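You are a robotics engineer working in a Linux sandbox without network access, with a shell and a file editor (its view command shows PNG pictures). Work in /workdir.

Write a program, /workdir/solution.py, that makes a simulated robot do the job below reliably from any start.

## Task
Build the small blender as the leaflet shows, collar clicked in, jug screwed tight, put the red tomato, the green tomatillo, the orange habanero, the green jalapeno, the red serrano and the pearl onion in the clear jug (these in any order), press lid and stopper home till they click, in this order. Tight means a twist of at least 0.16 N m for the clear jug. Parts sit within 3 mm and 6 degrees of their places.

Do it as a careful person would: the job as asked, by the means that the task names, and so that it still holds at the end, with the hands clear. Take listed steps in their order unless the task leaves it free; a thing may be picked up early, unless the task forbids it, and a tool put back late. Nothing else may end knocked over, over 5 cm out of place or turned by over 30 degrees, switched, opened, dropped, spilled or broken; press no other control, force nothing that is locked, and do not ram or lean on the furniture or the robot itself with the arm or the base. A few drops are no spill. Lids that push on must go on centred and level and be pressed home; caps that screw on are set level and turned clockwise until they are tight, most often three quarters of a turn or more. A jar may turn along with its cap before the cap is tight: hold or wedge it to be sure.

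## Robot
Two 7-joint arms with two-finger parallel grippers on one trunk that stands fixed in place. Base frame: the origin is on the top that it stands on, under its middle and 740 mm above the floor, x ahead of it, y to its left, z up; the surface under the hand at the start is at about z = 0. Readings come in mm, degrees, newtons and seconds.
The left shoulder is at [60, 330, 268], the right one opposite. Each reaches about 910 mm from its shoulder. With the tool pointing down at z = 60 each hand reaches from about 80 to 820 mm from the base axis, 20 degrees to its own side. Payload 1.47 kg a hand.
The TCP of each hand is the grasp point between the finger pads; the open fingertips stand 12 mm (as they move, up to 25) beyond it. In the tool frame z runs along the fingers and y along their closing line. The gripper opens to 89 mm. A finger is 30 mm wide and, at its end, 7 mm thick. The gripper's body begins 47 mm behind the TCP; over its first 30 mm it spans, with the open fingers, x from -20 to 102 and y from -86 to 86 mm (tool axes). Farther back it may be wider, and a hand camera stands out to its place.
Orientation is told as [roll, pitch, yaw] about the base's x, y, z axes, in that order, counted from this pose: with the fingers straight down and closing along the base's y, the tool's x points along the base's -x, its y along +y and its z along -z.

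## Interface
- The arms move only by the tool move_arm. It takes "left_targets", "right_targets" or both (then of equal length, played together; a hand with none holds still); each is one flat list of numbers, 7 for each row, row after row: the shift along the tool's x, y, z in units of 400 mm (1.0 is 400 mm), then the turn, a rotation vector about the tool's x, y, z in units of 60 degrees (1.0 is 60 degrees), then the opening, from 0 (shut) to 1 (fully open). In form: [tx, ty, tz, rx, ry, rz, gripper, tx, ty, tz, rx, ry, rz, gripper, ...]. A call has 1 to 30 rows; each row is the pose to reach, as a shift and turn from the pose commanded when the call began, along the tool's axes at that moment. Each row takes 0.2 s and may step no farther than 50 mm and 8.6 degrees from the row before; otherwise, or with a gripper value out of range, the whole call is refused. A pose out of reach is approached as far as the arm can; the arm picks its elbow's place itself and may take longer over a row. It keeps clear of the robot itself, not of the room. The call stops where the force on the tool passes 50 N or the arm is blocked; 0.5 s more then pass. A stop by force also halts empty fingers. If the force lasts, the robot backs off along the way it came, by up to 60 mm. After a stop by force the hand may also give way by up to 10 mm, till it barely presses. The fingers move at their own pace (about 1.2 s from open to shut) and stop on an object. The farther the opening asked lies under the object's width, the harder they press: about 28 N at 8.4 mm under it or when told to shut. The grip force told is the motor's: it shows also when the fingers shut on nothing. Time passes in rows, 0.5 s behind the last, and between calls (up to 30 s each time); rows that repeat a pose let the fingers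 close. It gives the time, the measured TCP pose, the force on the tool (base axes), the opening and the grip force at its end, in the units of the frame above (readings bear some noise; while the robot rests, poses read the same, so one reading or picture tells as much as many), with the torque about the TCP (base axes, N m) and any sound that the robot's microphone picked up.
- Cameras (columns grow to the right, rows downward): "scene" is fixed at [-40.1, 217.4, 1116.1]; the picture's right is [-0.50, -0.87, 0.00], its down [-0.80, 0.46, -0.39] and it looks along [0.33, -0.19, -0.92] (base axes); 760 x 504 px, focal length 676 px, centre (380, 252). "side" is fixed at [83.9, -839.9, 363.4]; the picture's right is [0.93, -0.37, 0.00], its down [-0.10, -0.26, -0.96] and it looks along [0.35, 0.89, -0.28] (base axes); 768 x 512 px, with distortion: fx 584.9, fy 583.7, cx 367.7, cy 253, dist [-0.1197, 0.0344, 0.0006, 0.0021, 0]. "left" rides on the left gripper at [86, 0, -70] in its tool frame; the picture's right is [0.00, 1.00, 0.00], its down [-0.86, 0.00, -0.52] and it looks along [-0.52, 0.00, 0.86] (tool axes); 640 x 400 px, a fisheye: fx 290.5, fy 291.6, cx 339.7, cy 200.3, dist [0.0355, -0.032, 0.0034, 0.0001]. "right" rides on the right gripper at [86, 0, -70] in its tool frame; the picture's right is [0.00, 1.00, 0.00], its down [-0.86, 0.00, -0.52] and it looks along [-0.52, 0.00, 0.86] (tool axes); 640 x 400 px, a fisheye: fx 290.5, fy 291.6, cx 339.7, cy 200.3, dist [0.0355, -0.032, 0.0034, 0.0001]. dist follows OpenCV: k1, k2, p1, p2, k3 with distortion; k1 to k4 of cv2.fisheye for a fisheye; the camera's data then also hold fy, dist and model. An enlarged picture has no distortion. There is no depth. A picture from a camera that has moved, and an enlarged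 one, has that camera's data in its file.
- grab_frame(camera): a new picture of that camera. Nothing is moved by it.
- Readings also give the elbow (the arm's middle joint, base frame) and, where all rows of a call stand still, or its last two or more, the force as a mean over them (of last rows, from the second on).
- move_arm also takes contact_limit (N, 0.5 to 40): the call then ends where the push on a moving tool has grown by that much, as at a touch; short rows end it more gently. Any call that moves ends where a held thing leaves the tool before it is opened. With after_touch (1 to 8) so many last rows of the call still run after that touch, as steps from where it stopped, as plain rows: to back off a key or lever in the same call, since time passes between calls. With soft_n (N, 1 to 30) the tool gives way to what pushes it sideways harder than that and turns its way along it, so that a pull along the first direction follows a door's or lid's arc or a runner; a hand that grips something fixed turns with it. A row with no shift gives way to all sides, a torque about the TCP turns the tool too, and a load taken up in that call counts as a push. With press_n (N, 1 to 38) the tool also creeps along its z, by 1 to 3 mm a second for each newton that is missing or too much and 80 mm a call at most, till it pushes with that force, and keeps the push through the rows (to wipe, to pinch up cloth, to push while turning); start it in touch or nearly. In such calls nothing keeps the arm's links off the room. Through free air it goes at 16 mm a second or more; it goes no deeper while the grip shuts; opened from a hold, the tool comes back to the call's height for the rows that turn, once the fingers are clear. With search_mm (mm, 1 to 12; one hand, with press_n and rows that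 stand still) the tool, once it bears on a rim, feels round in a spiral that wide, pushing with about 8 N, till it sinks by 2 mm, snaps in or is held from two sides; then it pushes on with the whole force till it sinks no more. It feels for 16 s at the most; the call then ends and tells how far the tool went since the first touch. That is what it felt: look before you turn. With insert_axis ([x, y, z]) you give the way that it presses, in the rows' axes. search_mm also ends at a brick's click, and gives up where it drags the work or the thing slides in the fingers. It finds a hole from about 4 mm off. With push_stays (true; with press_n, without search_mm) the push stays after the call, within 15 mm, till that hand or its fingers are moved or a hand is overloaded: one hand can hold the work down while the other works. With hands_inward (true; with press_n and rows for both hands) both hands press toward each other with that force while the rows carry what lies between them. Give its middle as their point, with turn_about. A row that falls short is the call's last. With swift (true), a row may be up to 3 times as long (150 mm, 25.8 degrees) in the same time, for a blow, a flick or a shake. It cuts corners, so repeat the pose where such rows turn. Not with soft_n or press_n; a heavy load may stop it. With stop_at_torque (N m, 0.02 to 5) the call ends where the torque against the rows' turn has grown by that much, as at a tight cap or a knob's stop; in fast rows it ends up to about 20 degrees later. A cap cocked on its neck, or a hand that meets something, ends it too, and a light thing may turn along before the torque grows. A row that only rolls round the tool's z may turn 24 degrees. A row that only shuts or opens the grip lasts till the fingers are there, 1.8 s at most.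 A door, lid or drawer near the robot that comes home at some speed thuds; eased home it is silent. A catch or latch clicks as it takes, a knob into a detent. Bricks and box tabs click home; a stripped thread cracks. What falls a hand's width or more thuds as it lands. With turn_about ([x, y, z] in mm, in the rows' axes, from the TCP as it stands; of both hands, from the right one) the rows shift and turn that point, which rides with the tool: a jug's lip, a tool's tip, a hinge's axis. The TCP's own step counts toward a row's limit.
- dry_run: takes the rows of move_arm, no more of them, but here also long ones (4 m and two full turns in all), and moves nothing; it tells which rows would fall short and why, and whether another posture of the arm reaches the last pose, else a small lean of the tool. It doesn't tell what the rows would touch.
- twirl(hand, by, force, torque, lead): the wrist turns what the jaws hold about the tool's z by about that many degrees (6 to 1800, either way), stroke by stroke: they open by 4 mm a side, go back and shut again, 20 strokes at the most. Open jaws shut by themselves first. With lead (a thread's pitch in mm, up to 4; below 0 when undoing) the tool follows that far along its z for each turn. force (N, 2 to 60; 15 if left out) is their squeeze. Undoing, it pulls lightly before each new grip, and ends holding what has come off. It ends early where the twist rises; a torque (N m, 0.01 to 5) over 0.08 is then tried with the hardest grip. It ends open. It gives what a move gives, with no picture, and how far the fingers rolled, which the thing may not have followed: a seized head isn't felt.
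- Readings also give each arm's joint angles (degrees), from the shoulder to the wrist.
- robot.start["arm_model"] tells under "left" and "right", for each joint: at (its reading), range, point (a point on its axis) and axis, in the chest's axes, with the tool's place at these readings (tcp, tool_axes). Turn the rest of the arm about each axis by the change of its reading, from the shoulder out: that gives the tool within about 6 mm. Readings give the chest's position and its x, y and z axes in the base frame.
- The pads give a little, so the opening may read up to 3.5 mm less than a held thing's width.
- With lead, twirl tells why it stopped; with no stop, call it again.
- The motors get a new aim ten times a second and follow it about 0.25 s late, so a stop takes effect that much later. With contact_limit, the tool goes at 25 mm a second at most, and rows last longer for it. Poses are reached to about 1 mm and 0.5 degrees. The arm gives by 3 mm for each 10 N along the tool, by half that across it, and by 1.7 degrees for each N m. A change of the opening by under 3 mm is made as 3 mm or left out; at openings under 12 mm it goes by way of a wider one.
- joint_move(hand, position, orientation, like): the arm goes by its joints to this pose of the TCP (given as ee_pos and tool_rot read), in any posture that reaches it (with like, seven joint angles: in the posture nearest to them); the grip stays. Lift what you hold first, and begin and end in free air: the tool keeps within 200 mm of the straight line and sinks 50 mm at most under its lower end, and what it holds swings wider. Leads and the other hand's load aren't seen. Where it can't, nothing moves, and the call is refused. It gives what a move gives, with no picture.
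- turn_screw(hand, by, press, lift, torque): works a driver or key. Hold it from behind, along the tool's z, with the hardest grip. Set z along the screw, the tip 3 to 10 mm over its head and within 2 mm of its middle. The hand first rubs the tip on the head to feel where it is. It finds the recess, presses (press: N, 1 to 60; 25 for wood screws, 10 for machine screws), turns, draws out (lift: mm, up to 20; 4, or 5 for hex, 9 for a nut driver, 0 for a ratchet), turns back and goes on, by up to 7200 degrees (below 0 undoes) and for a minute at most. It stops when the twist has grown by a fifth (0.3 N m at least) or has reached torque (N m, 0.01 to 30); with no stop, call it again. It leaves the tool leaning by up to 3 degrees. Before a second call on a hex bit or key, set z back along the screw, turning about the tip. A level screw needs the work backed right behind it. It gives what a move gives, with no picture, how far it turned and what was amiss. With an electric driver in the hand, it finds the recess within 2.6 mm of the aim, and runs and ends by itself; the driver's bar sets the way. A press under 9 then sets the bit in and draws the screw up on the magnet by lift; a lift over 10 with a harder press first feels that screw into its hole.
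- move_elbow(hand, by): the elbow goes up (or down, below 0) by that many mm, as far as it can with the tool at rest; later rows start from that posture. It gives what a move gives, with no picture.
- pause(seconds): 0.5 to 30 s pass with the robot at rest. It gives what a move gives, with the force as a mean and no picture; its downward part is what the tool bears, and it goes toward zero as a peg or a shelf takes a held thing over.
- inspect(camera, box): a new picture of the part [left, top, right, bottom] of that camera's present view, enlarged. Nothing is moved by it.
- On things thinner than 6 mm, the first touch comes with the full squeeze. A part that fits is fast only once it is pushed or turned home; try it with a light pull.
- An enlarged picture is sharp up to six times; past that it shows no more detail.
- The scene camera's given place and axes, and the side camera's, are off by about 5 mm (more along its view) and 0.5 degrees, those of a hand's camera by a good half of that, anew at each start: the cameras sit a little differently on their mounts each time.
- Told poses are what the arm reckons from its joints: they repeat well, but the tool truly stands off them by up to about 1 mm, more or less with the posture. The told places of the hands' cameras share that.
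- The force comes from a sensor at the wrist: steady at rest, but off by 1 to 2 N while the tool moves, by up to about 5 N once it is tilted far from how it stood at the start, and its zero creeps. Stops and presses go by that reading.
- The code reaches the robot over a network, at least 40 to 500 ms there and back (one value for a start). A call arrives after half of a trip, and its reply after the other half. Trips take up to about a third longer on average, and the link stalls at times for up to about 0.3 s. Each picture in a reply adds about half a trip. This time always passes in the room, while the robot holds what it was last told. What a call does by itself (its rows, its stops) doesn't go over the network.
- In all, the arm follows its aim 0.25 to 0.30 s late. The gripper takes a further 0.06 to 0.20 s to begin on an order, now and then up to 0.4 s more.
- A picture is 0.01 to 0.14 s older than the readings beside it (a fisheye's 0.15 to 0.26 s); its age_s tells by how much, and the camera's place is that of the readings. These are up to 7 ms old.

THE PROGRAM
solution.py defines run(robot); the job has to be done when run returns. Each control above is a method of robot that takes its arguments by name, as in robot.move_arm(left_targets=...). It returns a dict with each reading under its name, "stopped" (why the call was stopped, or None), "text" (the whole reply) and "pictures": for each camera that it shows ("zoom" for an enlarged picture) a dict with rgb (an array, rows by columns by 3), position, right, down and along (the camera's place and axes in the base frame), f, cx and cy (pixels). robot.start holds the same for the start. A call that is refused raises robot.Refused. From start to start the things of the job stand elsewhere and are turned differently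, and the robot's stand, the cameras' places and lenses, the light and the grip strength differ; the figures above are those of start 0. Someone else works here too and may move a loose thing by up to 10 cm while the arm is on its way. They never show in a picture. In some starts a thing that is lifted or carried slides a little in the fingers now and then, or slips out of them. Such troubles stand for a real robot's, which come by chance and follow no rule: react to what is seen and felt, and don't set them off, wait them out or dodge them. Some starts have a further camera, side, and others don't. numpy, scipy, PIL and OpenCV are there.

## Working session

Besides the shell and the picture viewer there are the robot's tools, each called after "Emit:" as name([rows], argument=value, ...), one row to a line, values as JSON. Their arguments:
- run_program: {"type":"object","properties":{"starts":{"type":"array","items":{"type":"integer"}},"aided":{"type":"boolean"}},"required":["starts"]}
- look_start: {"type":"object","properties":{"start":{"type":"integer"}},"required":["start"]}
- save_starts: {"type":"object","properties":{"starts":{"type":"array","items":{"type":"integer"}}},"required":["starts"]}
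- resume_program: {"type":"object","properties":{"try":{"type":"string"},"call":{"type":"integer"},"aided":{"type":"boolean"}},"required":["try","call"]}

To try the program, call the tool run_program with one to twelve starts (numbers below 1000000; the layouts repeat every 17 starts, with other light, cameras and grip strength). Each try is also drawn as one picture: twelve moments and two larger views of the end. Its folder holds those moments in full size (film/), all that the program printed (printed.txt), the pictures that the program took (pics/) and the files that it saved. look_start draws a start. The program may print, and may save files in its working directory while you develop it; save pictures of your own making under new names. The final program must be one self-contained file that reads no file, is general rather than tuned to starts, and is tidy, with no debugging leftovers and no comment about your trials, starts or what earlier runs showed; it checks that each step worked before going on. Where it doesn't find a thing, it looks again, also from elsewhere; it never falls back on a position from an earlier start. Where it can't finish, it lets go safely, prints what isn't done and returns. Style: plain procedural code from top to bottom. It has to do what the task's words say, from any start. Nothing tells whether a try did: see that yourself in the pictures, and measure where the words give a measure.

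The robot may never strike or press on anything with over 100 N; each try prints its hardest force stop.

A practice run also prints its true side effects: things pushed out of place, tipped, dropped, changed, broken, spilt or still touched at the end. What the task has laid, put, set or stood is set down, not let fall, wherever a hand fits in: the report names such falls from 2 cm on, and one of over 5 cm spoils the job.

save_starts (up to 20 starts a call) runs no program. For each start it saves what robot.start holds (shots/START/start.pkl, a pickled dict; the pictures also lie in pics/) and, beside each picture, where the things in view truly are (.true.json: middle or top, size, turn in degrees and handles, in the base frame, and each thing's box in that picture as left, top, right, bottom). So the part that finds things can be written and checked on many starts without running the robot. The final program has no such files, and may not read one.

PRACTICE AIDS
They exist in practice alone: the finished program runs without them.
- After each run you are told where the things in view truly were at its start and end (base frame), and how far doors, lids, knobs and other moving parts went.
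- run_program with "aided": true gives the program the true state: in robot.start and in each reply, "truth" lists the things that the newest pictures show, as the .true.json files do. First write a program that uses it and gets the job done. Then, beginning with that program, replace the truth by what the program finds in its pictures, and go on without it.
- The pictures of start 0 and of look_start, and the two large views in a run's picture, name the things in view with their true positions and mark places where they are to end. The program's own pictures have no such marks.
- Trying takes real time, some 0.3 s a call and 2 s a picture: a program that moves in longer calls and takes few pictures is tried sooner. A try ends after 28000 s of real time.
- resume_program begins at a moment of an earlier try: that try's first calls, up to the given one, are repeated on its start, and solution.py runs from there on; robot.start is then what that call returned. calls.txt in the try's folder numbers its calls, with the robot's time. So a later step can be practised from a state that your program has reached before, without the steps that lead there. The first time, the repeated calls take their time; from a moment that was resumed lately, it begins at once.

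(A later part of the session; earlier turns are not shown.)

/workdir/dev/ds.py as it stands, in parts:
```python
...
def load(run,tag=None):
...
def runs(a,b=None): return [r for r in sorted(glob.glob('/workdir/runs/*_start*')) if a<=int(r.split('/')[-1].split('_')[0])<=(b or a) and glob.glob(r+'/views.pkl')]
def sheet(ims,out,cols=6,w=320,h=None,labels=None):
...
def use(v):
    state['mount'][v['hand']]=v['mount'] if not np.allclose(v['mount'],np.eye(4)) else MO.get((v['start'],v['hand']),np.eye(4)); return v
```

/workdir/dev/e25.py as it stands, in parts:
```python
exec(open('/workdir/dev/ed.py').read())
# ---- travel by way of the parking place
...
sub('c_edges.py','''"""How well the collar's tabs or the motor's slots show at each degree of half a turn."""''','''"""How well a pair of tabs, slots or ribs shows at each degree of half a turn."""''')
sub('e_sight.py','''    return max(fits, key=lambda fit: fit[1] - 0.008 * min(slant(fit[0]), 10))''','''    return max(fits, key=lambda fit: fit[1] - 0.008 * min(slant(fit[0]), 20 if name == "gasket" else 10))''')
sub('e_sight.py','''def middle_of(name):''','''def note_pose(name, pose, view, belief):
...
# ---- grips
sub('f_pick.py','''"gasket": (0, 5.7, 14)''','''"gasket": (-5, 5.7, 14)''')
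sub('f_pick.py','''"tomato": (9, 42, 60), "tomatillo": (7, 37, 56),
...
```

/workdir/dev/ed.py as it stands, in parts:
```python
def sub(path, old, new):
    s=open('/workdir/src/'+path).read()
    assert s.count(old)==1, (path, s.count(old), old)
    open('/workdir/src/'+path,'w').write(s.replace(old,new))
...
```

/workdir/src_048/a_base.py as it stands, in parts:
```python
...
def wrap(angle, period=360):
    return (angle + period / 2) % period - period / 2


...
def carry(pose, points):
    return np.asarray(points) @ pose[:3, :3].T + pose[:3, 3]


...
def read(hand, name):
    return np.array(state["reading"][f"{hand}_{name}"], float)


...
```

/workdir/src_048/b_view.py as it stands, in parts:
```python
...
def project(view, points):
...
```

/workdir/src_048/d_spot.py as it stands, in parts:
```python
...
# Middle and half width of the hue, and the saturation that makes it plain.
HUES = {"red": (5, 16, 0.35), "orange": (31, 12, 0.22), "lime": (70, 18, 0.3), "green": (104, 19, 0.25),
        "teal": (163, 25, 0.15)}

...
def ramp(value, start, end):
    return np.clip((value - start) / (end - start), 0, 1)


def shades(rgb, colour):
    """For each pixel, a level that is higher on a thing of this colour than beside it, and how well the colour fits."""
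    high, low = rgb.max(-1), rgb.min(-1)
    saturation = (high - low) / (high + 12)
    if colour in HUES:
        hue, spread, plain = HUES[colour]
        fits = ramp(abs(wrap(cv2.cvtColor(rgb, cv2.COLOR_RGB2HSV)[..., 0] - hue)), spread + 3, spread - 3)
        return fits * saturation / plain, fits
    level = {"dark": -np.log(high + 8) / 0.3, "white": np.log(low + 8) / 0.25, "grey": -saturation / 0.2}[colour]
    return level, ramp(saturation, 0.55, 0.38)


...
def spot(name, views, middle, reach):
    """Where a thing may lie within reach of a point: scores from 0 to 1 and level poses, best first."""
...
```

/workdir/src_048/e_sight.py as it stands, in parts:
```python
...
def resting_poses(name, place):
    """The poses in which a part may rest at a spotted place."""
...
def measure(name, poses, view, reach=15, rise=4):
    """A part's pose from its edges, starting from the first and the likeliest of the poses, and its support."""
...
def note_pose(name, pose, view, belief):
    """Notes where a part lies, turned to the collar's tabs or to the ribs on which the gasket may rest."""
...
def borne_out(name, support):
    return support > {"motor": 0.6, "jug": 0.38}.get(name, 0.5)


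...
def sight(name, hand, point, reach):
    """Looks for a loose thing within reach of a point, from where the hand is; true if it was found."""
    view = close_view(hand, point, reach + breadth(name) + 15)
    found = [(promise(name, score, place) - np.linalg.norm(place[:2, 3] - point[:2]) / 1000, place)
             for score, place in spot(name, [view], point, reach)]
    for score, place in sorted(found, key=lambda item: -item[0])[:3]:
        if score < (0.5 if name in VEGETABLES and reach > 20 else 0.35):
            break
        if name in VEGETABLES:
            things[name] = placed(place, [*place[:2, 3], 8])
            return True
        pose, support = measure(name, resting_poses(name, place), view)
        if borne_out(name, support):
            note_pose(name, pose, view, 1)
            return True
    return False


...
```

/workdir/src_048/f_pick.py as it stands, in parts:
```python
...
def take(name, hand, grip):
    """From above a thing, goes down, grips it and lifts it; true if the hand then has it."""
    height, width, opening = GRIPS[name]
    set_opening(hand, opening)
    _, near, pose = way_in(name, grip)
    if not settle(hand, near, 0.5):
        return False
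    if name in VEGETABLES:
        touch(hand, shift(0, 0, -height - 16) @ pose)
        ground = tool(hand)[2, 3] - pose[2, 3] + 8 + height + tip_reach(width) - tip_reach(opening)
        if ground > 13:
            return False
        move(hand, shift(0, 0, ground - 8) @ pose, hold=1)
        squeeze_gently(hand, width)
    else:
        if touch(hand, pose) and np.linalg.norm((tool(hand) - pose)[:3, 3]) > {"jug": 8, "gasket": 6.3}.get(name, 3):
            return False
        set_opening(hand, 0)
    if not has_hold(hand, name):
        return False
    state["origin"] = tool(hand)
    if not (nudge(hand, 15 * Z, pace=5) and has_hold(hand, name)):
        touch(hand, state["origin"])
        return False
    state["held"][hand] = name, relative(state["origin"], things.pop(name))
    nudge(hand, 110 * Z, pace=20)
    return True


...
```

```bash
cd /workdir && cat src/g_place.py src/h_run.py
```

```text
# ---------------------------------------------------------------- setting in place

# Heights over the table of a part's foot: when let go, when just clear of its seat, and while it is lined up.
SEATS = {"collar": (93, 106, 135), "rotor": (86, 104, 135), "gasket": (116, 132, 152), "jug": (109, 115, 130),
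         "lid": (247, 257, 315), "stopper": (266, 278, 305)}
RIM_HEIGHT = 254


def seat_for(name, held, yaw):
    """The tool's pose when a thing is where it is to be let go.

    The fingers don't fit into the collar, so the gasket's free side is dipped down to its seat.
    """
    if name in VEGETABLES:
        return shift(axis_point(RIM_HEIGHT - 29)) @ downward(yaw)
    centre = axis_point(SEATS[name][0])
    pose = shift(centre) @ turn(Z, yaw + bearing(things["motor"][:3, 0])) @ np.linalg.inv(held)
    if name == "gasket":
        free = unit(pose[:3, 1] * [1, 1, 0]) * np.sign(held[1, 3])
        pose = shift(centre - 22.4 * free) @ turn(np.cross(Z, free), 16) @ shift(24 * free - centre) @ pose
    return pose


def orbited(pose, by):
    centre = axis_point(pose[2, 3])
    return shift(centre) @ turn(Z, by) @ shift(-centre) @ pose


def ways_to_seat(name, hand, held):
    options, height = [], 270 if name in ("collar", "rotor", "gasket") else TRAVEL_HEIGHT
    for yaw in (0, 180) if name == "collar" else range(0, 360, 15):
        pose = seat_for(name, held, yaw)
        hover = shift(0, 0, 90 if name in VEGETABLES else SEATS[name][2] - SEATS[name][0]) @ pose
        path = [above(hand, hover, height), hover, pose] + [orbited(pose, by) for by in (-35, -70) if name == "jug"]
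        options.append(option(hand, path, GRIPS[name][1], yaw=yaw))
    return options


def bring(name, hand, checked):
    """Carries a thing over its seat, and gives the way taken and the tool's pose for letting go, or None.

    With checked, the other hand has just measured the blender, so it may be hidden from this one.
    """
    way = start_on(ways_to_seat(name, hand, state["held"][hand][1]), state["built"])
    before = axis_point(0)
    if not way or not (name == "jug" or sight_blender(hand, 110) or checked):
        return None
    if np.linalg.norm(axis_point(0) - before) > 5 or not move(hand, way["path"][1]):
        return None
    state["tried"].append(way)
    if not (sight_hanging_jug(hand) if name == "jug" else sight_blender(hand, 5) or checked):
        return None
    if name not in (*VEGETABLES, "jug"):
        sight_load(hand)
    return seat_for(name, state["held"][hand][1], way["yaw"])


def feel_in(name, hand, height):
    """Slides a part round a widening spiral under a light push until the tool has sunk below that height."""
    axes, centre = tool(hand)[:3, :3], carry(np.linalg.inv(tool(hand)), axis_point(SEATS[name][0]))
    angles = np.arange(73) * np.pi / 6
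    offsets = 0.1 * angles[:, None] * np.transpose([np.cos(angles), np.sin(angles), 0 * angles]) @ axes
    wiggles = 7 * np.sin(0.8 * angles) * (name == "collar")
    for first in range(0, 72, 6):
        if tool(hand)[2, 3] < height:
            break
        rows = [row(hand, shift(offsets[i] - offsets[first]) @ turn(axes[2], wiggles[i] - wiggles[first]))
                for i in range(first + 1, first + 7)]
        play(hand, rows, turn_about=centre.tolist(), insert_axis=(-axes[2]).tolist(), press_n=2, soft_n=3)
    return tool(hand)[2, 3] < height


def lower(name, hand, goal):
    """Lowers a thing into its place, feeling for the way in if it lands on an edge; true once it is in."""
    if name in VEGETABLES:
        move(hand, shift(0, 0, 60) @ goal)
        touch(hand, goal, 4)
        return tool(hand)[2, 3] < goal[2, 3] + 15
    rest, clear, _ = SEATS[name]
    state["heard"] = ""
    settle(hand, shift(0, 0, clear - rest) @ goal)
    touched = touch(hand, shift(0, 0, rest - clear - 6) @ tool(hand))
    if name == "gasket":
        return tool(hand)[2, 3] < goal[2, 3] + 10
    if not (touched and feel_in(name, hand, goal[2, 3] + (1.7 if name == "jug" else 2.5))):
        return False
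    return name != "jug" or catch_thread(hand)


def release(name, hand):
    """Lets go of a thing that is in its place."""
    if name in VEGETABLES:
        let_go(hand, state["opening"][hand] + 6)
    else:
        yaw = bearing((tool(hand) @ state["held"][hand][1])[:3, 0])
        things[name] = shift(axis_point(SEATS[name][0] - 1)) @ turn(Z, yaw)
        nudge(hand, 0.5 * Z)
        let_go(hand, GRIPS[name][1] + {"gasket": 3.5, "jug": 22}.get(name, 11))
    state["built"].append(name)


def put_in(name):
    """Takes a thing to its place in the blender and lets go of it there; gives the hand, still at that place."""
    for _ in range(5):
        try:
            hand, lost = pick_up(name), False
            for _ in range(4):
                if lost:
                    find_blender([other(hand)])
                    slide_back([other(hand)])
                goal = bring(name, hand, lost)
                lost = goal is None
                if goal is not None and lower(name, hand, goal):
                    release(name, hand)
                    return hand
            put_back(hand)
        except Slipped:
            hand = next(hand for hand in HANDS if state["held"][hand])
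            fall = (tool(hand) @ state["held"][hand][1])[:2, 3]
            if name in VEGETABLES and np.linalg.norm(fall - axis_point(0)[:2]) < 25:
                release(name, hand)
                return hand
            state["leads"][name] = [np.array([*place, 20]) for place in (fall, state["origin"][:2, 3])]
            back_off(name, hand)
    raise Trouble(f"the {name} didn't get into its place")


def sight_gasket(hand):
    """Looks into the collar and gives the gasket's pose."""
    for aside in 0, 50, -50:
        view = look_at(axis_point(100), [hand], 170, aside, 5) and sight_blender(hand, 8)
        if view:
            hanging = [shift(axis_point(106)) @ tilt @ shift(0, 0, -2) for tilt in tipped(12, 8)[1:]]
            pose, support = measure("gasket", [shift(axis_point(100)), *hanging], view, 1.5, 1.5)
            if support > 0.3:
                return pose
        else:
            find_blender([hand])
    raise Trouble("the gasket doesn't show in the collar")


def tamp_gasket(pose):
    """Presses the raised side of a hanging gasket down with the corner of one fingertip; gives the hand."""
    options = []
    for aside in range(-75, 76, 15):
        for side in 1, -1:
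            tip = (shift(axis_point(103)) @ turn(Z, bearing(-pose[:3, 2]) + aside - side * 90)
                   @ shift(-2.5, side * 29.5, 0) @ downward(0, 35) @ shift(15, 0, -tip_reach(12)))
            options += [option(hand, [above(hand, tip), shift(0, 0, 40) @ tip, tip], 12, (aside / 15) ** 2) for hand in HANDS]
    way = start_on(options, state["built"])
    if not way:
        raise Trouble("the gasket hangs out of reach")
    hand, (_, over, tip) = way["hand"], way["path"]
    state["tried"].append(way)
    set_opening(hand, 12)
    move(hand, over)
    settle(hand, shift(0, 0, 15) @ tip)
    touch(hand, tip, 8)
    move(hand, over, 8)
    withdraw(hand)
    return hand


def press_home(name, hand, height, opening):
    """Presses a part's face at that height down with the fingertips, harder step by step, until it clicks."""
    heading = bearing(tool(hand)[:3, 0])
    nudge(hand, 30 * Z, pace=10)
    set_opening(hand, opening)
    for off in 0, 40, -40:
        pose = shift(axis_point(height + tip_reach(opening))) @ downward(heading + off)
        move(hand, shift(0, 0, 28) @ pose)
        settle(hand, shift(0, 0, 8) @ pose)
        touch(hand, shift(0, 0, -2) @ pose)
        for push in range(6, 37, 5):
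            wait(hand, 4, press_n=push, soft_n=2)
            if "snap" in state["heard"] or "click" in state["heard"]:
                return withdraw(hand)
        nudge(hand, 28 * Z, pace=5)
    raise Trouble(f"the {name} didn't click home")


# ---------------------------------------------------------------- screwing the jug on

def twist(hand):
    """The torque with which the jug resists a clockwise turn, in N m, plus the sensor's offset."""
    lever = (tool(hand)[:3, 3] - axis_point(RIM_HEIGHT)) / 1000
    return (read(hand, "ft_torque") + np.cross(lever, force(hand)))[2]


def orbit(hand, by, **options):
    """Turns the held jug about its axis while pressing it down lightly; gives how far the hand turned."""
    start = tool(hand)
    up, count = start[2, :3], int(abs(by) / 4.01) + 1
    rows = [row(hand, turn(up, by * min(i / count, 1))) for i in range(1, count + 4)]
    centre = carry(np.linalg.inv(start), axis_point(112))
    play(hand, rows, turn_about=centre.tolist(), insert_axis=(-up).tolist(), press_n=2, **options)
    return rotation_of(tool(hand) @ np.linalg.inv(start))[2]


def catch_thread(hand):
    """Gives the jug a first part turn and tries it with a light pull; true if the thread holds it."""
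    turned = sum(orbit(hand, -20, soft_n=2, stop_at_torque=0.2) for _ in range(3))
    pose = tool(hand)
    if touch(hand, shift(0, 0, 7) @ pose, 4):
        move(hand, pose, 2, hold=1)
        return True
    move(hand, orbited(tool(hand), -turned / 2))
    move(hand, orbited(tool(hand), -turned / 2))
    return False


def rim_pinch(around, heading):
    return things["jug"] @ turn(Z, around) @ shift(49.8, 0, 147.3) @ turn(Y, 5) @ downward(heading)


def stroke(hand):
    """Pinches the jug's wall and turns it clockwise as far as the arm goes; true once it is tight.

    It is tight when the twist is far over what is asked, or has been well over it for a good part of the stroke.
    """
    wait(hand)
    offset, rest, turned, twists = twist(hand), force(hand), 0, [0]
    if not 3 < set_opening(hand, 0) < 9:
        return False
    while turned < (130 if twists[-1] < 0.1 else 160) and len(twists) < 45:
        if twists[-1] < 0.1 and np.linalg.norm((force(hand) - rest)[:2]) > 3:
            wait(hand, 4, soft_n=1)
        by = orbit(hand, -10 if twists[-1] < 0.1 else -3)
        things["jug"] = shift(0, 0, max(by / 55, 104 - things["jug"][2, 3])) @ orbited(things["jug"], by)
        turned -= by
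        twists.append(twist(hand) - offset)
        if min(twists[-2:]) > 0.38 or np.sum(np.greater(twists, 0.2)) > 7:
            return True
    return False


def screw_tight():
    """Turns the jug clockwise by its rim, stroke by stroke, until the twist shows that it is tight."""
    for _ in range(7):
        options = []
        for around in range(40, 321, 20):
            for heading in 90, -90:
                pose = rim_pinch(around, heading)
                path = [shift(0, 0, 70) @ pose, *(orbited(pose, -by) for by in range(0, 141, 35))]
                options += [option(hand, [above(hand, path[0]), *path], 30, pinch=(around, heading)) for hand in HANDS]
        way = start_on(options, state["built"])
        hand, before = way and way["hand"], axis_point(0)
        if not (way and sight_blender(hand, 110) and np.linalg.norm(axis_point(0) - before) < 10
                and move(hand, way["path"][1]) and sight_blender(hand, 8)):
            find_blender(HANDS)
            continue
        set_opening(hand, 30)
        settle(hand, shift(0, 0, 25) @ rim_pinch(*way["pinch"]), 0.6)
        tight = not touch(hand, rim_pinch(*way["pinch"])) and stroke(hand)
        set_opening(hand, 30)
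        withdraw(hand)
        if tight:
            things["jug"][2, 3] = 104
            return
    raise Trouble("the jug didn't come tight")


# ---------------------------------------------------------------- the job

def get_bearings():
    """Finds the things, and sets both cameras right."""
    for hand in HANDS:
        rise(hand)
    survey()
    state["stand"] = things.get("motor")
    locate("motor")
    for attempt in range(9):
        waiting = sorted(filter(state["handicap"].get, HANDS), key=lambda hand: distance_out(hand, things["motor"]))
        if len(waiting) < 2:
            slide_back(HANDS)
        if not waiting:
            break
        hand = waiting[-1] if attempt % 3 == 2 else waiting[0]
        if calibrate(hand):
            state["handicap"][hand] = 0
        else:
            locate("motor")
    if len(waiting) == 2:
        raise Trouble("the motor unit couldn't be measured")
    locate("jug")


def fit_collar():
    press_home("collar", put_in("collar"), 97, 6)


def fit_rotor():
    withdraw(put_in("rotor"))


def fit_gasket():
    hand = put_in("gasket")
    nudge(hand, 40 * Z, pace=8)
    withdraw(hand)
    state["tried"].clear()
    for _ in range(7):
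        pose = sight_gasket(hand)
        if slant(pose) < 6 and pose[2, 3] < 102.5:
            return
        hand = tamp_gasket(pose)
    raise Trouble("the gasket wouldn't lie flat")


def fit_jug():
    withdraw(put_in("jug"))
    screw_tight()


def add_vegetable(name):
    withdraw(put_in(name))


def fit_lid():
    press_home("lid", put_in("lid"), 260, 62)


def fit_stopper():
    press_home("stopper", put_in("stopper"), 290, 6)


def run(robot):
    begin(robot)
    steps = [("looking the table over", get_bearings), ("clicking the collar in", fit_collar),
             ("setting the rotor in", fit_rotor), ("laying the gasket in", fit_gasket), ("screwing the jug on", fit_jug),
             *((f"putting the {name} in", lambda name=name: add_vegetable(name)) for name in VEGETABLES),
             ("pressing the lid home", fit_lid), ("pressing the stopper home", fit_stopper)]
    try:
        while steps:
            state["tried"].clear()
            steps[0][1]()
            steps.pop(0)
        print("The blender is built, filled and closed.")
    except (Trouble, robot.Refused) as trouble:
        print(f"Stopped because {trouble}. Not done: {', '.join(what for what, _ in steps)}.")
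    for hand in HANDS:
        if state["held"][hand]:
            put_back(hand)
        park(hand)
```

```bash
cd /workdir && cat dev/ed.py dev/ds.py dev/t45.py dev/try45.py dev/log.py dev/dbg.py; cat dev/t42.py; cat dev/t23.py
```

```text
def sub(path, old, new):
    s=open('/workdir/src/'+path).read()
    assert s.count(old)==1, (path, s.count(old), old)
    open('/workdir/src/'+path,'w').write(s.replace(old,new))
def func(path, name, new):
    """replace top-level function by new text"""
    import re
    s=open('/workdir/src/'+path).read()
    a=s.index('\ndef '+name+'(')+1
    m=re.search(r'\n\n\n',s[a:]); b=a+m.start()+1 if m else len(s)
    new=new.strip('\n')
    open('/workdir/src/'+path,'w').write(s[:a]+(new+'\n'+s[b:] if new else s[b+2:]))
import sys,glob,pickle,cv2,numpy as np,re
sys.path.insert(0,'/workdir/dev')
_src=''.join(open(f).read() for f in sorted(glob.glob('/workdir/src/*.py')))
exec(compile(_src,'src','exec'))
from gt import *
np.set_printoptions(precision=2,suppress=True,linewidth=200)
class _R0: start=pickle.load(open('/workdir/shots/1/start.pkl','rb'))
begin(_R0)
def load(run,tag=None):
    out=[]
    with open(f'{run}/views.pkl','rb') as f:
        while True:
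            try: v=pickle.load(f)
            except EOFError: break
            if tag and not re.match(tag,v['tag']): continue
            v['rgb']=cv2.imdecode(v['rgb'],1); v['run']=run; v['start']=int(run.split('start')[-1]); out.append(v)
    return out
def runs(a,b=None): return [r for r in sorted(glob.glob('/workdir/runs/*_start*')) if a<=int(r.split('/')[-1].split('_')[0])<=(b or a) and glob.glob(r+'/views.pkl')]
def sheet(ims,out,cols=6,w=320,h=None,labels=None):
    h=h or w; T=[]
    for k,i in enumerate(ims):
        if i.ndim==2: i=np.dstack([i]*3)
        i=np.ascontiguousarray(np.clip(i,0,255).astype(np.uint8)); s=min(w/i.shape[1],h/i.shape[0]); i=cv2.resize(i,None,fx=s,fy=s,interpolation=cv2.INTER_AREA)
        c=np.zeros((h,w,3),np.uint8); c[:i.shape[0],:i.shape[1]]=i[:h,:w]
        if labels: cv2.putText(c,str(labels[k]),(3,13),0,0.45,(0,0,0),3); cv2.putText(c,str(labels[k]),(3,13),0,0.45,(255,255,0),1)
        T.append(c)
    while len(T)%cols: T.append(np.zeros_like(T[0]))
    cv2.imwrite('/workdir/my/'+out,np.vstack([np.hstack(T[i:i+cols]) for i in range(0,len(T),cols)])[...,::-1])
def draw(v,name,pose,gamma=0.65,img=None):
    im=np.ascontiguousarray((255*(v['rgb']/255.)**gamma).astype(np.uint8)) if img is None else img
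    P,T,W=visible_edges(name,pose,v)
    for p,w in zip(project(v,carry(pose,P)),W):
        if w>0 and np.all(abs(p)<3000): cv2.circle(im,(int(p[0]*8),int(p[1]*8)),10,(255,0,255),-1,cv2.LINE_AA,3)
    return im
def reset():
    for h in HANDS: state['mount'][h]=np.eye(4)
def mvals(h,v):
    seat=shift(v['camera'][:3,3]); M=np.linalg.inv(seat)@state['mount'][h]@seat
    return np.r_[M[:3,3],rotation_of(M)]
RUN={int(r.split('start')[-1]):r for r in runs(32,34)}
import os
MO=pickle.load(open('/workdir/my/mounts.pkl','rb')) if os.path.exists('/workdir/my/mounts.pkl') else {}
def use(v):
    state['mount'][v['hand']]=v['mount'] if not np.allclose(v['mount'],np.eye(4)) else MO.get((v['start'],v['hand']),np.eye(4)); return v
# far sightings under synthetic colour casts
exec(open('/workdir/dev/ds.py').read())
from multiprocessing import Pool
import os
if os.path.exists('/workdir/dev/try45.py'): exec(open('/workdir/dev/try45.py').read())
CASTS={'none':(0,0),'warm':(0.12,-0.14),'cool':(-0.15,0.17),'green':(-0.09,-0.09),'pink':(0.09,0.09)}
names=sys.argv[1].split(',') if len(sys.argv)>1 and sys.argv[1]!='all' else [n for n in LOOKS if n!='leaflet']
def cast(v,c):
    w={k:x for k,x in v.items() if not isinstance(k,(int,float))}
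    w['rgb']=np.clip(v['rgb']*np.exp([c[0],0,c[1]]),0,255).astype(np.uint8); return w
def mid(n,P): return carry(P,[0,0,{'jug':75,'motor':92}.get(n,12)])
def one(r):
    global close_view
    out=[]; done=set()
    for v in load(r,'sight '):
        n=v['tag'].split()[1]
        if n in done or n not in names or n not in v['things']: continue
        done.add(n); use(v)
        t=v['raw'][n]; pt=mid(n,v['things'][n]); tc=np.array(t['centre'])
        if np.linalg.norm((pt-tc)[:2])>80: continue
        for cn,c in CASTS.items():
            things.clear(); things.update({k:p.copy() for k,p in v['things'].items()}); w=cast(v,c)
            close_view=lambda *a:w
            ok=sight(n,v['hand'],pt,110)
            P=things[n]; p=carry(P,[23,0,74.7]) if n=='jug' else mid(n,P)
            e=np.linalg.norm((p-(tc if n!='motor' else v['true'][n][:3,3]))[:2])
            out.append((n,cn,r[-11:],v['no'],'ok' if ok and e<9 else 'WRONG %d'%e if ok else 'miss'))
    return out
R={}
for r in runs(39)+runs(43,44)+runs(48): R[int(r.split('start')[-1])]=r
with Pool(2) as p: res=sum(p.map(one,list(R.values()),1),[])
for n in names:
    print(n,len([x for x in res if x[0]==n])//len(CASTS),{c:[f'{x[2].split("start")[1]}:{x[4]}' for x in res if x[:2]==(n,c) and x[4]!='ok'] for c in CASTS})
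# logging wrappers (dev only)
import functools,traceback
def T(): return state['reading']['time_s']
def _mid(n,P): return carry(P,[0,0,{'jug':75,'motor':92}.get(n,12)])
def _err(n,P):
    n={'blender':'motor'}.get(n,n)
    if n not in TRUE or P is None: return ''
    t=RAW[n]
    if n=='jug': return f"ctr-err {carry(P,[23,0,74.7])-t['centre']} yaw {wrap(bearing(P[:,0])-t['yaw']):.0f} tilt {slant(P):.1f}/{t['tilt']}"
    return f"err {_mid(n,P)-_mid(n,TRUE[n])} tilt {slant(P):.1f}/{t['tilt']}"+(f" yaw {wrap(bearing(P[:,0])-t['yaw'],180):.0f}" if n in('collar','motor','jalapeno','serrano') else '')
def _tr(n):
    t=RAW.get(n); return f"TRUE {n} {t['centre']} yaw {t['yaw']} tilt {t['tilt']} z {t['foot_top_z']}" if t and 'centre' in t else ''
def logged(name,before=None,after=None):
    f=globals()[name]
    @functools.wraps(f)
    def g(*a,**k):
        TAG.append(name+' '+' '.join(x for x in a if isinstance(x,str)))
        if before: before(*a,**k)
        try: r=f(*a,**k)
        finally: tag=TAG.pop()
        if after:
            try: s=after(r,*a,**k)
            except Exception as e: s=f'logerr {e!r}'
            if s is not None: log(f"{T():6.0f} {'  '*(len(TAG)-1)}{tag}: {s}")
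        return r
    globals()[name]=g
NV=[0]
def _keep(r,*a,**k):
    NV[0]+=1; keep(r,TAG[-1],no=NV[0],things={k:v.copy() for k,v in things.items()},t=T())
logged('close_view',after=_keep); logged('wide_view',after=_keep)
logged('survey',after=lambda r,*a:' '.join(f"{n[:4]}:"+','.join('%d'%np.linalg.norm((p-_mid(n,TRUE[n]))[:2]) for p in L[:2]) for n,L in sorted(state['leads'].items()) if n in TRUE and n!='leaflet'))
logged('measure',after=lambda r,n,*a,**k:f"#{NV[0]} sup {r[1]:.2f} {_err(n,r[0])}")
logged('sight',after=lambda r,n,*a,**k:f"#{NV[0]} {r} {_err(n,things.get(n))}" if n in VEGETABLES or not r else None)
logged('sight_closely'); logged('sight_load'); logged('sight_blender')
logged('solve_mount',after=lambda r,*a:f"{r:.2f}")
logged('calibrate',after=lambda r,h:f"{r} {_err('motor',things['motor'])}")
logged('swing',after=lambda r,h,p,j:None if r else f'refused {p[:3,3]} {j}')
logged('reaches',after=lambda r,*a:None if r else 'falls short')
logged('start_on',after=lambda r,o,*a:'NO WAY of %d'%len(o) if not r else (f"{r['hand']} total {r['total']:.1f} { {k:r[k] for k in r if k in ('yaw','pinch')} } z-axis {r['path'][-1][:3,2]} x-axis {r['path'][-1][:3,0]}" if len(r['path'])>1 else None))
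logged('take',after=lambda r,n,h,g:f"{r} w={read(h,'grip_width')} f={read(h,'grasp_force')} {_tr(n)}")
logged('touch',after=lambda r,h,g,*a:f"{r} short {tool(h)[:3,3]-g[:3,3]} F {force(h)} "+(str((tool(h)@state['held'][h][1])[:3,3]-axis_point(0))+_tr(state['held'][h][0]) if state['held'][h] else ''))
logged('orbit',after=lambda r,h,by,**k:f"{r:.0f} tw {twist(h):.2f} F {force(h).round(1)} z {tool(h)[2,3]:.1f} rel {(RAW['jug']['yaw']-RAW['motor']['yaw'])%360:.0f} m {RAW['motor']['yaw']} {RAW['motor']['centre'][:2]} foot {RAW['jug']['foot_top_z'][0]} tilt {RAW['jug']['tilt']}")
for _n in('bring','lower','catch_thread'): logged(_n,after=lambda r,*a:str(r is not None and r is not False))
logged('back_off',before=lambda n,h:log('BACKOFF',T(),n,tool(h)[:3,3],read(h,'grip_width'),read(h,'grasp_force'),_tr(n))); logged('find_blender',after=lambda r,*a:str(r)); logged('sight_gasket',after=lambda r,*a:f'z {r[2,3]:.1f} tilt {slant(r):.1f} '+_tr('gasket')); logged('feel_in',before=lambda n,h,z:RAW.__setitem__('_t',(T(),tool(h)[:3,3])),after=lambda r,n,h,z:None if T()==RAW['_t'][0] else f'{r} took {T()-RAW["_t"][0]:.0f}s by {tool(h)[:3,3]-RAW["_t"][1]} '+_tr(n)); logged('tamp_gasket',after=lambda r,*a:_tr('gasket')); logged('stroke',before=lambda h:log('offset',round(twist(h),3)),after=lambda r,*a:f'{r}'); logged('pick_up'); logged('locate')
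logged('put_in',after=lambda r,n:_tr(n)); logged('press_home',after=lambda r,n,*a:_tr(n)); logged('screw_tight',after=lambda r:_tr('jug')+_tr('gasket'))
def _snap(n):
    def b(*a,**k):
        with open('states.pkl','ab') as f: pickle.dump((n+' '+' '.join(x for x in a if isinstance(x,str)),T(),{k:v for k,v in state.items() if k not in('robot','reading')},dict(things)),f)
    return b
for _n in('fit_collar','fit_rotor','fit_gasket','fit_jug','screw_tight','add_vegetable','fit_lid','fit_stopper'): logged(_n,before=_snap(_n),after=lambda r,*a:'done '+' | '.join(_tr(n) for n in state['built'][-1:]))
def _jugerr(h):
    P=tool(h)@state['held'][h][1]
    return f"{_err('jug',P)} foot {P[:3,3]-axis_point(0)} motor {_err('motor',things['motor'])} {_tr('jug')}"
logged('sight_hanging_jug',before=lambda h:log('   before',_jugerr(h)),after=lambda r,h:f'{r} '+_jugerr(h))
logged('travel',after=lambda r,h,p,j:None if r else 'NO TRAVEL')
logged('slide_back',before=lambda h:RAW.__setitem__('_t',(T(),)),after=lambda r,*a:None if T()==RAW['_t'][0] else 'SLID '+_tr('motor'))
logged('locate_foot',after=lambda r,p,v:f'gap {r[1]:.2f} moved {r[0][:3,3]-p[:3,3]}')
logged('steady_grip',before=lambda h:RAW.__setitem__('_t',(T(),)),after=lambda r,h:f"asked {state['opening'][h]:.1f} -> {read(h,'grip_width')} f {r:.1f} in {T()-RAW['_t'][0]:.1f}s")
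_kh=keep_hold
def keep_hold(h):
    if read(h,'grasp_force')<1.5: log(f"{T():6.0f}  LOOSE",state['held'][h][0],read(h,'grip_width'),read(h,'grasp_force'),_tr(state['held'][h][0]))
    _kh(h)
logged('settle',after=lambda r,h,g,*a:f"foot {(tool(h)@state['held'][h][1])[:3,3]-axis_point(0)}" if state['held'][h] else None)


# ======== dev only
import sys,pickle,time
sys.path.insert(0,'/workdir/dev')
from gt import true_poses, truth_file, TN
np.set_printoptions(precision=2,suppress=True,linewidth=200)
import builtins
def log(*a):
    with open('log.txt','a') as f: builtins.print(*a,file=f)
LOG=[]; TRUE={}; TAG=['']; RAW={}
_call=call
DRIFT={}; VERB=[0]
class _Proxy:
    def __init__(s,r): s.r=r; s.Refused=r.Refused; s.start=r.start
    def __getattr__(s,name):
        def f(**k):
            r=getattr(s.r,name)(**k)
            t=r.get('truth')
            if t:
                t=t['things'] if isinstance(t,dict) else t
                TRUE.update(true_poses(t)); RAW.update({TN.get(x['name'],x['name']):x for x in t}); now={TN.get(x['name']) for x in t}
            if 'left_ee_pos' not in r: return r
            state['reading']=r
            quiet=r['stopped'] and (('contact_limit' in k and 'force on th' in r['stopped']) or ('left the tool' in r['stopped'] and not any(state['held'].values())))
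            if (r['stopped'] and not quiet) or 'out of reach' in r['text'] or r.get('heard'):
                log(f"      [{name} t={r['time_s']} stop={str(r['stopped'])[:70]} reach={'out of reach' in r['text']} heard={r.get('heard')}]")
            for h in HANDS:
                if not state['held'][h]: continue
                n=state['held'][h][0]
                if not t or n not in now: continue
                rel=carry(np.linalg.inv(tool(h)),RAW[n]['centre']); key=(h,n,id(state['origin']))
                if key not in DRIFT: DRIFT[key]=REL0.get(h,rel)
                if np.linalg.norm(rel-DRIFT[key])>(3.5 if n=='jug' else 1.9) or VERB[0]:
                    log(f"{r['time_s']:6.0f}       DRIFT {n} {name} {TAG[-1]} z={tool(h)[2,3]:.0f} by {(rel-DRIFT[key]).round(1)} w={read(h,'grip_width')} f={read(h,'grasp_force')}"); DRIFT[key]=rel
            return r
        return f
REL0={}
_has_hold=has_hold
def has_hold(hand,name):
    if not state['held'][hand] and name in RAW: REL0[hand]=carry(np.linalg.inv(tool(hand)),RAW[name]['centre']); log(f"{state['reading']['time_s']:6.0f}       gripped {name} w={read(hand,'grip_width')} f={read(hand,'grasp_force')} rel {REL0[hand].round(1)}")
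    return _has_hold(hand,name)
def call(name,**k):
    if not isinstance(state['robot'],_Proxy): state['robot']=_Proxy(state['robot'])
    return _call(name,**k)
def keep(v,tag,**k):
    d=dict(v); d['rgb']=cv2.imencode('.png',np.ascontiguousarray(v['rgb']))[1]; d.update(tag=tag,true=dict(TRUE),raw=dict(RAW),mount=state['mount'][v['hand']].copy(),width=float(read(v['hand'],'grip_width')),**k)
    with open('views.pkl','ab') as f: pickle.dump(d,f)
    return v
def start_no():
    import os
    return int(os.getcwd().split('start')[-1])
exec(open('/workdir/dev/t23.py').read().split("if __name__")[0])
def ctr(p,t): 
    q=p@turn(Z,wrap(t['yaw']-bearing(p[:3,0]))); return carry(q,[23,0,74.7])
seen=set(); A=[];B=[];C=[]
for n in 39,43,44:
  for r,views,guess in pairs(n):
    v=views[-1]; t=v['raw']['jug']; m=np.array([*v['true']['motor'][:2,3],0])
    tc=np.array(t['centre'])-m
    starts = [guess @ shift(0, 0, 149) @ tilt @ shift(0, 0, -149) for tilt in tipped(2.5, 6)+tipped(6,12)]
    p,s=max((fit_edges("jug", s, views, [3, 3, 3, 3, 3, 6], 4) for s in starts),key=lambda f:f[1]); q,gap=locate_foot(p,views)
    if np.linalg.norm(q[:3,3]-p[:3,3])>20: continue
    top=carry(guess,145*Z); ax=unit(top-q[:3,3]); b=placed(turn(np.degrees(np.cross(q[:3,2],ax)))@q,q[:3,3])
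    first=r not in seen; seen.add(r)
    ea,eb=(ctr(q,t)-tc)[:2],(ctr(b,t)-tc)[:2]
    print(r[-11:],'first' if first else 'again',f"s {s:.2f} gap {gap:.2f} fit",ea,'anchor',eb,'tilts',round(slant(q),1),round(slant(b),1),t['tilt'],'rimdiff(guess frame)',carry(np.linalg.inv(guess),carry(q,145*Z))[:2])
    A.append(ea);B.append(eb)
A=np.array(A);B=np.array(B)
for x in A,B,(A+B)/2: print(np.sqrt((x**2).sum(1).mean()),np.linalg.norm(x,axis=1).max())
exec(open('/workdir/dev/ds.py').read())
state['built']=['motor','collar','rotor','gasket']; MODELS['blender']=blender_model()
ims=[];L=[]
def pairs(n):
  for r in runs(n):
    al=load(r); vs=[(al[i-1],v) for i,v in enumerate(al) if v['tag'].startswith('sight_hanging')]
    for k in range(0,len(vs)-1,2):
        pair=vs[k:k+2]; views=[]
        for b,v in pair:
            use(v); m=measure('blender',[b['things']['motor']],b,4.5,0.7)[0]
            off=carry(m,112*Z)-112*Z
            views.append(dict(v,tool=shift(-off)@v['tool'])); views[-1]['m']=shift(-off)@m
        guess=shift(-v['things']['motor'][:3,3])@v['things']['jug']
        yield r,views,guess
def show(v,p,n="jug's foot"):
    c=project(v,np.array([0,0,128.])); S=3; 
    im=(255*(v['rgb']/255.)**0.7).astype(np.uint8)
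    M=np.array([[S,0,260-S*c[0]],[0,S,220-S*c[1]]]); big=cv2.warpAffine(im,M,(520,440),flags=cv2.INTER_CUBIC)
    for n,q,col in((n,p,(255,0,255)),('blender',v['m'],(0,255,0))):
        P,T,W=visible_edges(n,q,v)
        for u,w in zip(project(v,carry(q,P)),W):
            if w>0: cv2.circle(big,tuple((S*u+M[:,2]).round().astype(int).tolist()),1,col,-1)
    return big
if __name__=='__main__':
  import time
  for r,views,guess in pairs(int(sys.argv[1])):
    t=time.time()
    starts = [guess @ shift(0, 0, 149) @ tilt @ shift(0, 0, -149) for tilt in tipped(2.5, 6)+tipped(6,12)]
    fits=[fit_edges("jug", s, views, [3, 3, 3, 3, 3, 6], 4) for s in starts]
    p,s=max(fits,key=lambda f:f[1]); q,gap=locate_foot(p,views)
    print(r[-10:],round(s,2),p[:3,3],q[:3,3],round(gap,2),100*p[:2,2],round(time.time()-t,1))
    ims+=[show(v,q) for v in views]
  sheet(ims[:12],'m1.png',4,520,440)cat: dev/try45.py: No such file or directory
```

```bash
cd /workdir && cat > dev/e26.py <<'EOF'
exec(open('/workdir/dev/ed.py').read())
sub('d_spot.py','''HUES = {"red": (5, 16, 0.35), "orange": (31, 12, 0.22), "lime": (70, 18, 0.3), "green": (104, 19, 0.25),
        "teal": (163, 25, 0.15)}''','''HUES = {"red": (7, 17, 0.35), "orange": (36, 15, 0.22), "lime": (75, 21, 0.3), "green": (106, 22, 0.25),
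        "teal": (168, 34, 0.15)}''')
sub('e_sight.py','''        pose, support = measure(name, resting_poses(name, place), view)
        if borne_out(name, support):
            note_pose(name, pose, view, 1)
            return True
    return False''','''        for slack in (15, 45) if name == "motor" else (15,):
            pose, support = measure(name, resting_poses(name, place), view, slack)
            if borne_out(name, support):
                note_pose(name, pose, view, 1)
                return True
    return False''')
sub('f_pick.py','"gasket": 6.3}','"gasket": 7.5}')
EOF
python3 dev/e26.py && time OMP_NUM_THREADS=1 python3 dev/t45.py all
```

```text
motor 31 {'none': [], 'warm': [], 'cool': ['10:miss'], 'green': [], 'pink': []}
collar 31 {'none': [], 'warm': [], 'cool': [], 'green': [], 'pink': []}
rotor 31 {'none': [], 'warm': [], 'cool': [], 'green': [], 'pink': []}
gasket 30 {'none': [], 'warm': [], 'cool': [], 'green': [], 'pink': []}
jug 31 {'none': [], 'warm': [], 'cool': ['10:miss'], 'green': [], 'pink': []}
lid 31 {'none': [], 'warm': ['12:miss', '14:miss', '15:miss'], 'cool': [], 'green': [], 'pink': []}
stopper 21 {'none': [], 'warm': [], 'cool': [], 'green': [], 'pink': []}
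tomato 31 {'none': [], 'warm': [], 'cool': [], 'green': [], 'pink': []}
tomatillo 31 {'none': [], 'warm': ['57:miss'], 'cool': ['29:miss', '37:miss'], 'green': [], 'pink': ['57:miss']}
onion 31 {'none': [], 'warm': [], 'cool': ['3:miss'], 'green': [], 'pink': []}
habanero 31 {'none': ['3:WRONG 92'], 'warm': ['3:WRONG 96'], 'cool': ['3:miss', '8:miss', '43:miss', '53:miss'], 'green': ['43:miss', '53:WRONG 53'], 'pink': []}
jalapeno 31 {'none': [], 'warm': [], 'cool': [], 'green': [], 'pink': []}
serrano 31 {'none': [], 'warm': [], 'cool': [], 'green': [], 'pink': []}
real	4m36.959s
user	8m43.502s
sys	0m3.596s
```

```bash
cd /workdir && cat > dev/t46.py <<'EOF'
exec(open('/workdir/dev/ds.py').read())
R={}
for r in runs(39)+runs(43,44)+runs(48): R[int(r.split('start')[-1])]=r
ims=[];L=[]
for s in (3,8,43,53):
    for v in load(R[s],'sight habanero'):
        use(v); n='habanero'
        pt=carry(v['things'][n],[0,0,12]); tc=np.array(v['raw'][n]['centre'])
        im=v['rgb'].copy()
        for H in (31,12,.22),(36,15,.22),(35,13,.3),(35,13,.4):
            HUES['orange']=H
            f=spot(n,[v],pt,110)
            print(s,H,[(round(float(sc),2),int(np.linalg.norm(p[:2,3]-tc[:2]))) for sc,p in f[:4]])
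        HUES['orange']=(36,15,.22)
        for sc,p in spot(n,[v],pt,110)[:3]:
            u=project(v,p[:3,3]); cv2.circle(im,tuple(u.astype(int).tolist()),20,(255,0,255),1); cv2.putText(im,'%.2f'%sc,tuple((u+20).astype(int).tolist()),0,0.6,(255,0,255),2)
        u=project(v,tc).astype(int); hsv=cv2.cvtColor(v['rgb'].astype(np.float32),cv2.COLOR_RGB2HSV); print(' hsv at thing',np.median(hsv[u[1]-6:u[1]+6,u[0]-6:u[0]+6],axis=(0,1)))
        ims.append(im);L.append(s)
        break
sheet(ims,'m1.png',2,640,480,L)
EOF
OMP_NUM_THREADS=1 python3 dev/t46.py
```

```text
3 (31, 12, 0.22) [(0.56, 4), (0.53, 118), (0.5, 117), (0.49, 42)]
3 (36, 15, 0.22) [(0.7, 92), (0.58, 4), (0.57, 50), (0.51, 101)]
3 (35, 13, 0.3) [(0.7, 96), (0.57, 107), (0.52, 48), (0.51, 4)]
3 (35, 13, 0.4) [(0.5, 2), (0.5, 97), (0.44, 107), (0.4, 47)]
 hsv at thing [ 44.43   0.48 250.  ]
8 (31, 12, 0.22) [(0.62, 105), (0.57, 4), (0.51, 131), (0.46, 89)]
8 (36, 15, 0.22) [(0.97, 1), (0.39, 107), (0.39, 85), (0.37, 72)]
8 (35, 13, 0.3) [(0.8, 3), (0.42, 107), (0.35, 85), (0.34, 49)]
8 (35, 13, 0.4) [(0.75, 3), (0.32, 107), (0.27, 85), (0.26, 72)]
 hsv at thing [ 47.92   0.47 255.  ]
43 (31, 12, 0.22) [(0.73, 7), (0.6, 101), (0.4, 59), (0.35, 50)]
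43 (36, 15, 0.22) [(0.77, 2), (0.41, 112), (0.36, 49), (0.35, 50)]
43 (35, 13, 0.3) [(0.65, 5), (0.37, 112), (0.32, 50), (0.32, 80)]
43 (35, 13, 0.4) [(0.57, 5), (0.3, 108), (0.29, 109), (0.28, 85)]
 hsv at thing [ 38.41   0.55 247.  ]
53 (31, 12, 0.22) [(0.58, 3), (0.36, 49), (0.36, 112), (0.33, 78)]
53 (36, 15, 0.22) [(0.91, 3), (0.33, 51), (0.31, 85), (0.31, 108)]
53 (35, 13, 0.3) [(0.67, 3), (0.29, 111), (0.28, 80), (0.28, 58)]
53 (35, 13, 0.4) [(0.62, 3), (0.24, 92), (0.23, 66)]
 hsv at thing [ 34.78   0.71 228.  ]
```

View /workdir/my/m1.png

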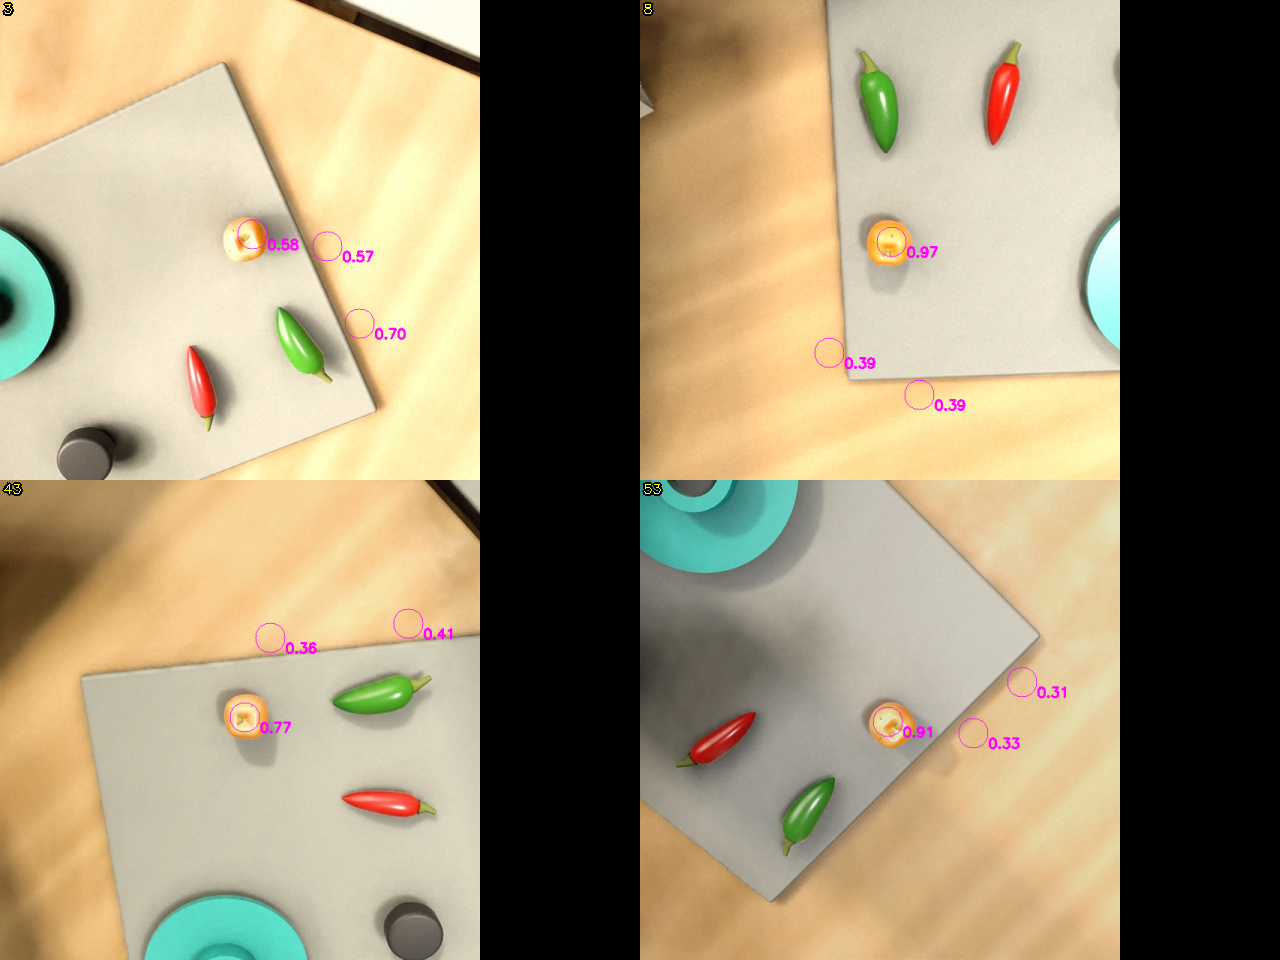

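```bash
cd /workdir && cat > dev/e27.py <<'EOF'
exec(open('/workdir/dev/ed.py').read())
sub('d_spot.py','''        fits = ramp(abs(wrap(cv2.cvtColor(rgb, cv2.COLOR_RGB2HSV)[..., 0] - hue)), spread + 3, spread - 3)
        return fits * saturation / plain, fits''','''        beyond = abs(wrap(cv2.cvtColor(rgb, cv2.COLOR_RGB2HSV)[..., 0] - hue)) - spread
        return ramp(beyond, 16, 0) * saturation / plain, ramp(beyond, 3, -3)''')
EOF
python3 dev/e27.py && OMP_NUM_THREADS=1 python3 dev/t46.py; grep -l "survey\|wide_view" dev/t*.py; time OMP_NUM_THREADS=1 python3 dev/t45.py gasket,lid,tomato,tomatillo,habanero,jalapeno,serrano
```

```text
3 (31, 12, 0.22) [(0.56, 4), (0.45, 45), (0.44, 97), (0.37, 71)]
3 (36, 15, 0.22) [(0.7, 2), (0.53, 92), (0.5, 50), (0.42, 54)]
3 (35, 13, 0.3) [(0.57, 2), (0.49, 96), (0.42, 48), (0.34, 51)]
3 (35, 13, 0.4) [(0.53, 2), (0.37, 96), (0.32, 48), (0.25, 51)]
 hsv at thing [ 44.43   0.48 250.  ]
8 (31, 12, 0.22) [(0.81, 3), (0.49, 105), (0.39, 85), (0.37, 72)]
8 (36, 15, 0.22) [(0.98, 2), (0.42, 105), (0.39, 85), (0.37, 72)]
8 (35, 13, 0.3) [(0.9, 1), (0.35, 107), (0.35, 85), (0.34, 49)]
8 (35, 13, 0.4) [(0.83, 1), (0.27, 85), (0.27, 107), (0.26, 72)]
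 hsv at thing [ 47.92   0.47 255.  ]
43 (31, 12, 0.22) [(0.69, 5), (0.36, 49), (0.35, 50), (0.35, 112)]
43 (36, 15, 0.22) [(0.81, 2), (0.36, 49), (0.35, 50), (0.35, 112)]
43 (35, 13, 0.3) [(0.59, 2), (0.32, 50), (0.32, 80), (0.31, 110)]
43 (35, 13, 0.4) [(0.58, 5), (0.25, 110), (0.24, 85), (0.24, 50)]
 hsv at thing [ 38.41   0.55 247.  ]
53 (31, 12, 0.22) [(0.74, 3), (0.33, 51), (0.32, 67), (0.31, 104)]
53 (36, 15, 0.22) [(0.93, 3), (0.33, 51), (0.31, 85), (0.31, 108)]
53 (35, 13, 0.3) [(0.79, 3), (0.28, 111), (0.28, 51), (0.27, 83)]
53 (35, 13, 0.4) [(0.63, 3)]
 hsv at thing [ 34.78   0.71 228.  ]
dev/t10.py
dev/t11.py
dev/t24.py
dev/t44.py
gasket 30 {'none': [], 'warm': [], 'cool': [], 'green': [], 'pink': []}
lid 31 {'none': [], 'warm': ['12:miss', '15:miss'], 'cool': [], 'green': [], 'pink': []}
tomato 31 {'none': [], 'warm': [], 'cool': [], 'green': [], 'pink': []}
tomatillo 31 {'none': [], 'warm': ['57:miss'], 'cool': ['29:miss'], 'green': [], 'pink': ['57:miss']}
habanero 31 {'none': [], 'warm': [], 'cool': ['3:miss', '8:miss', '43:miss', '53:miss'], 'green': [], 'pink': []}
jalapeno 31 {'none': [], 'warm': [], 'cool': [], 'green': [], 'pink': []}
serrano 31 {'none': [], 'warm': [], 'cool': [], 'green': [], 'pink': []}
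real	1m24.553s
user	2m26.168s
sys	0m3.503s
```

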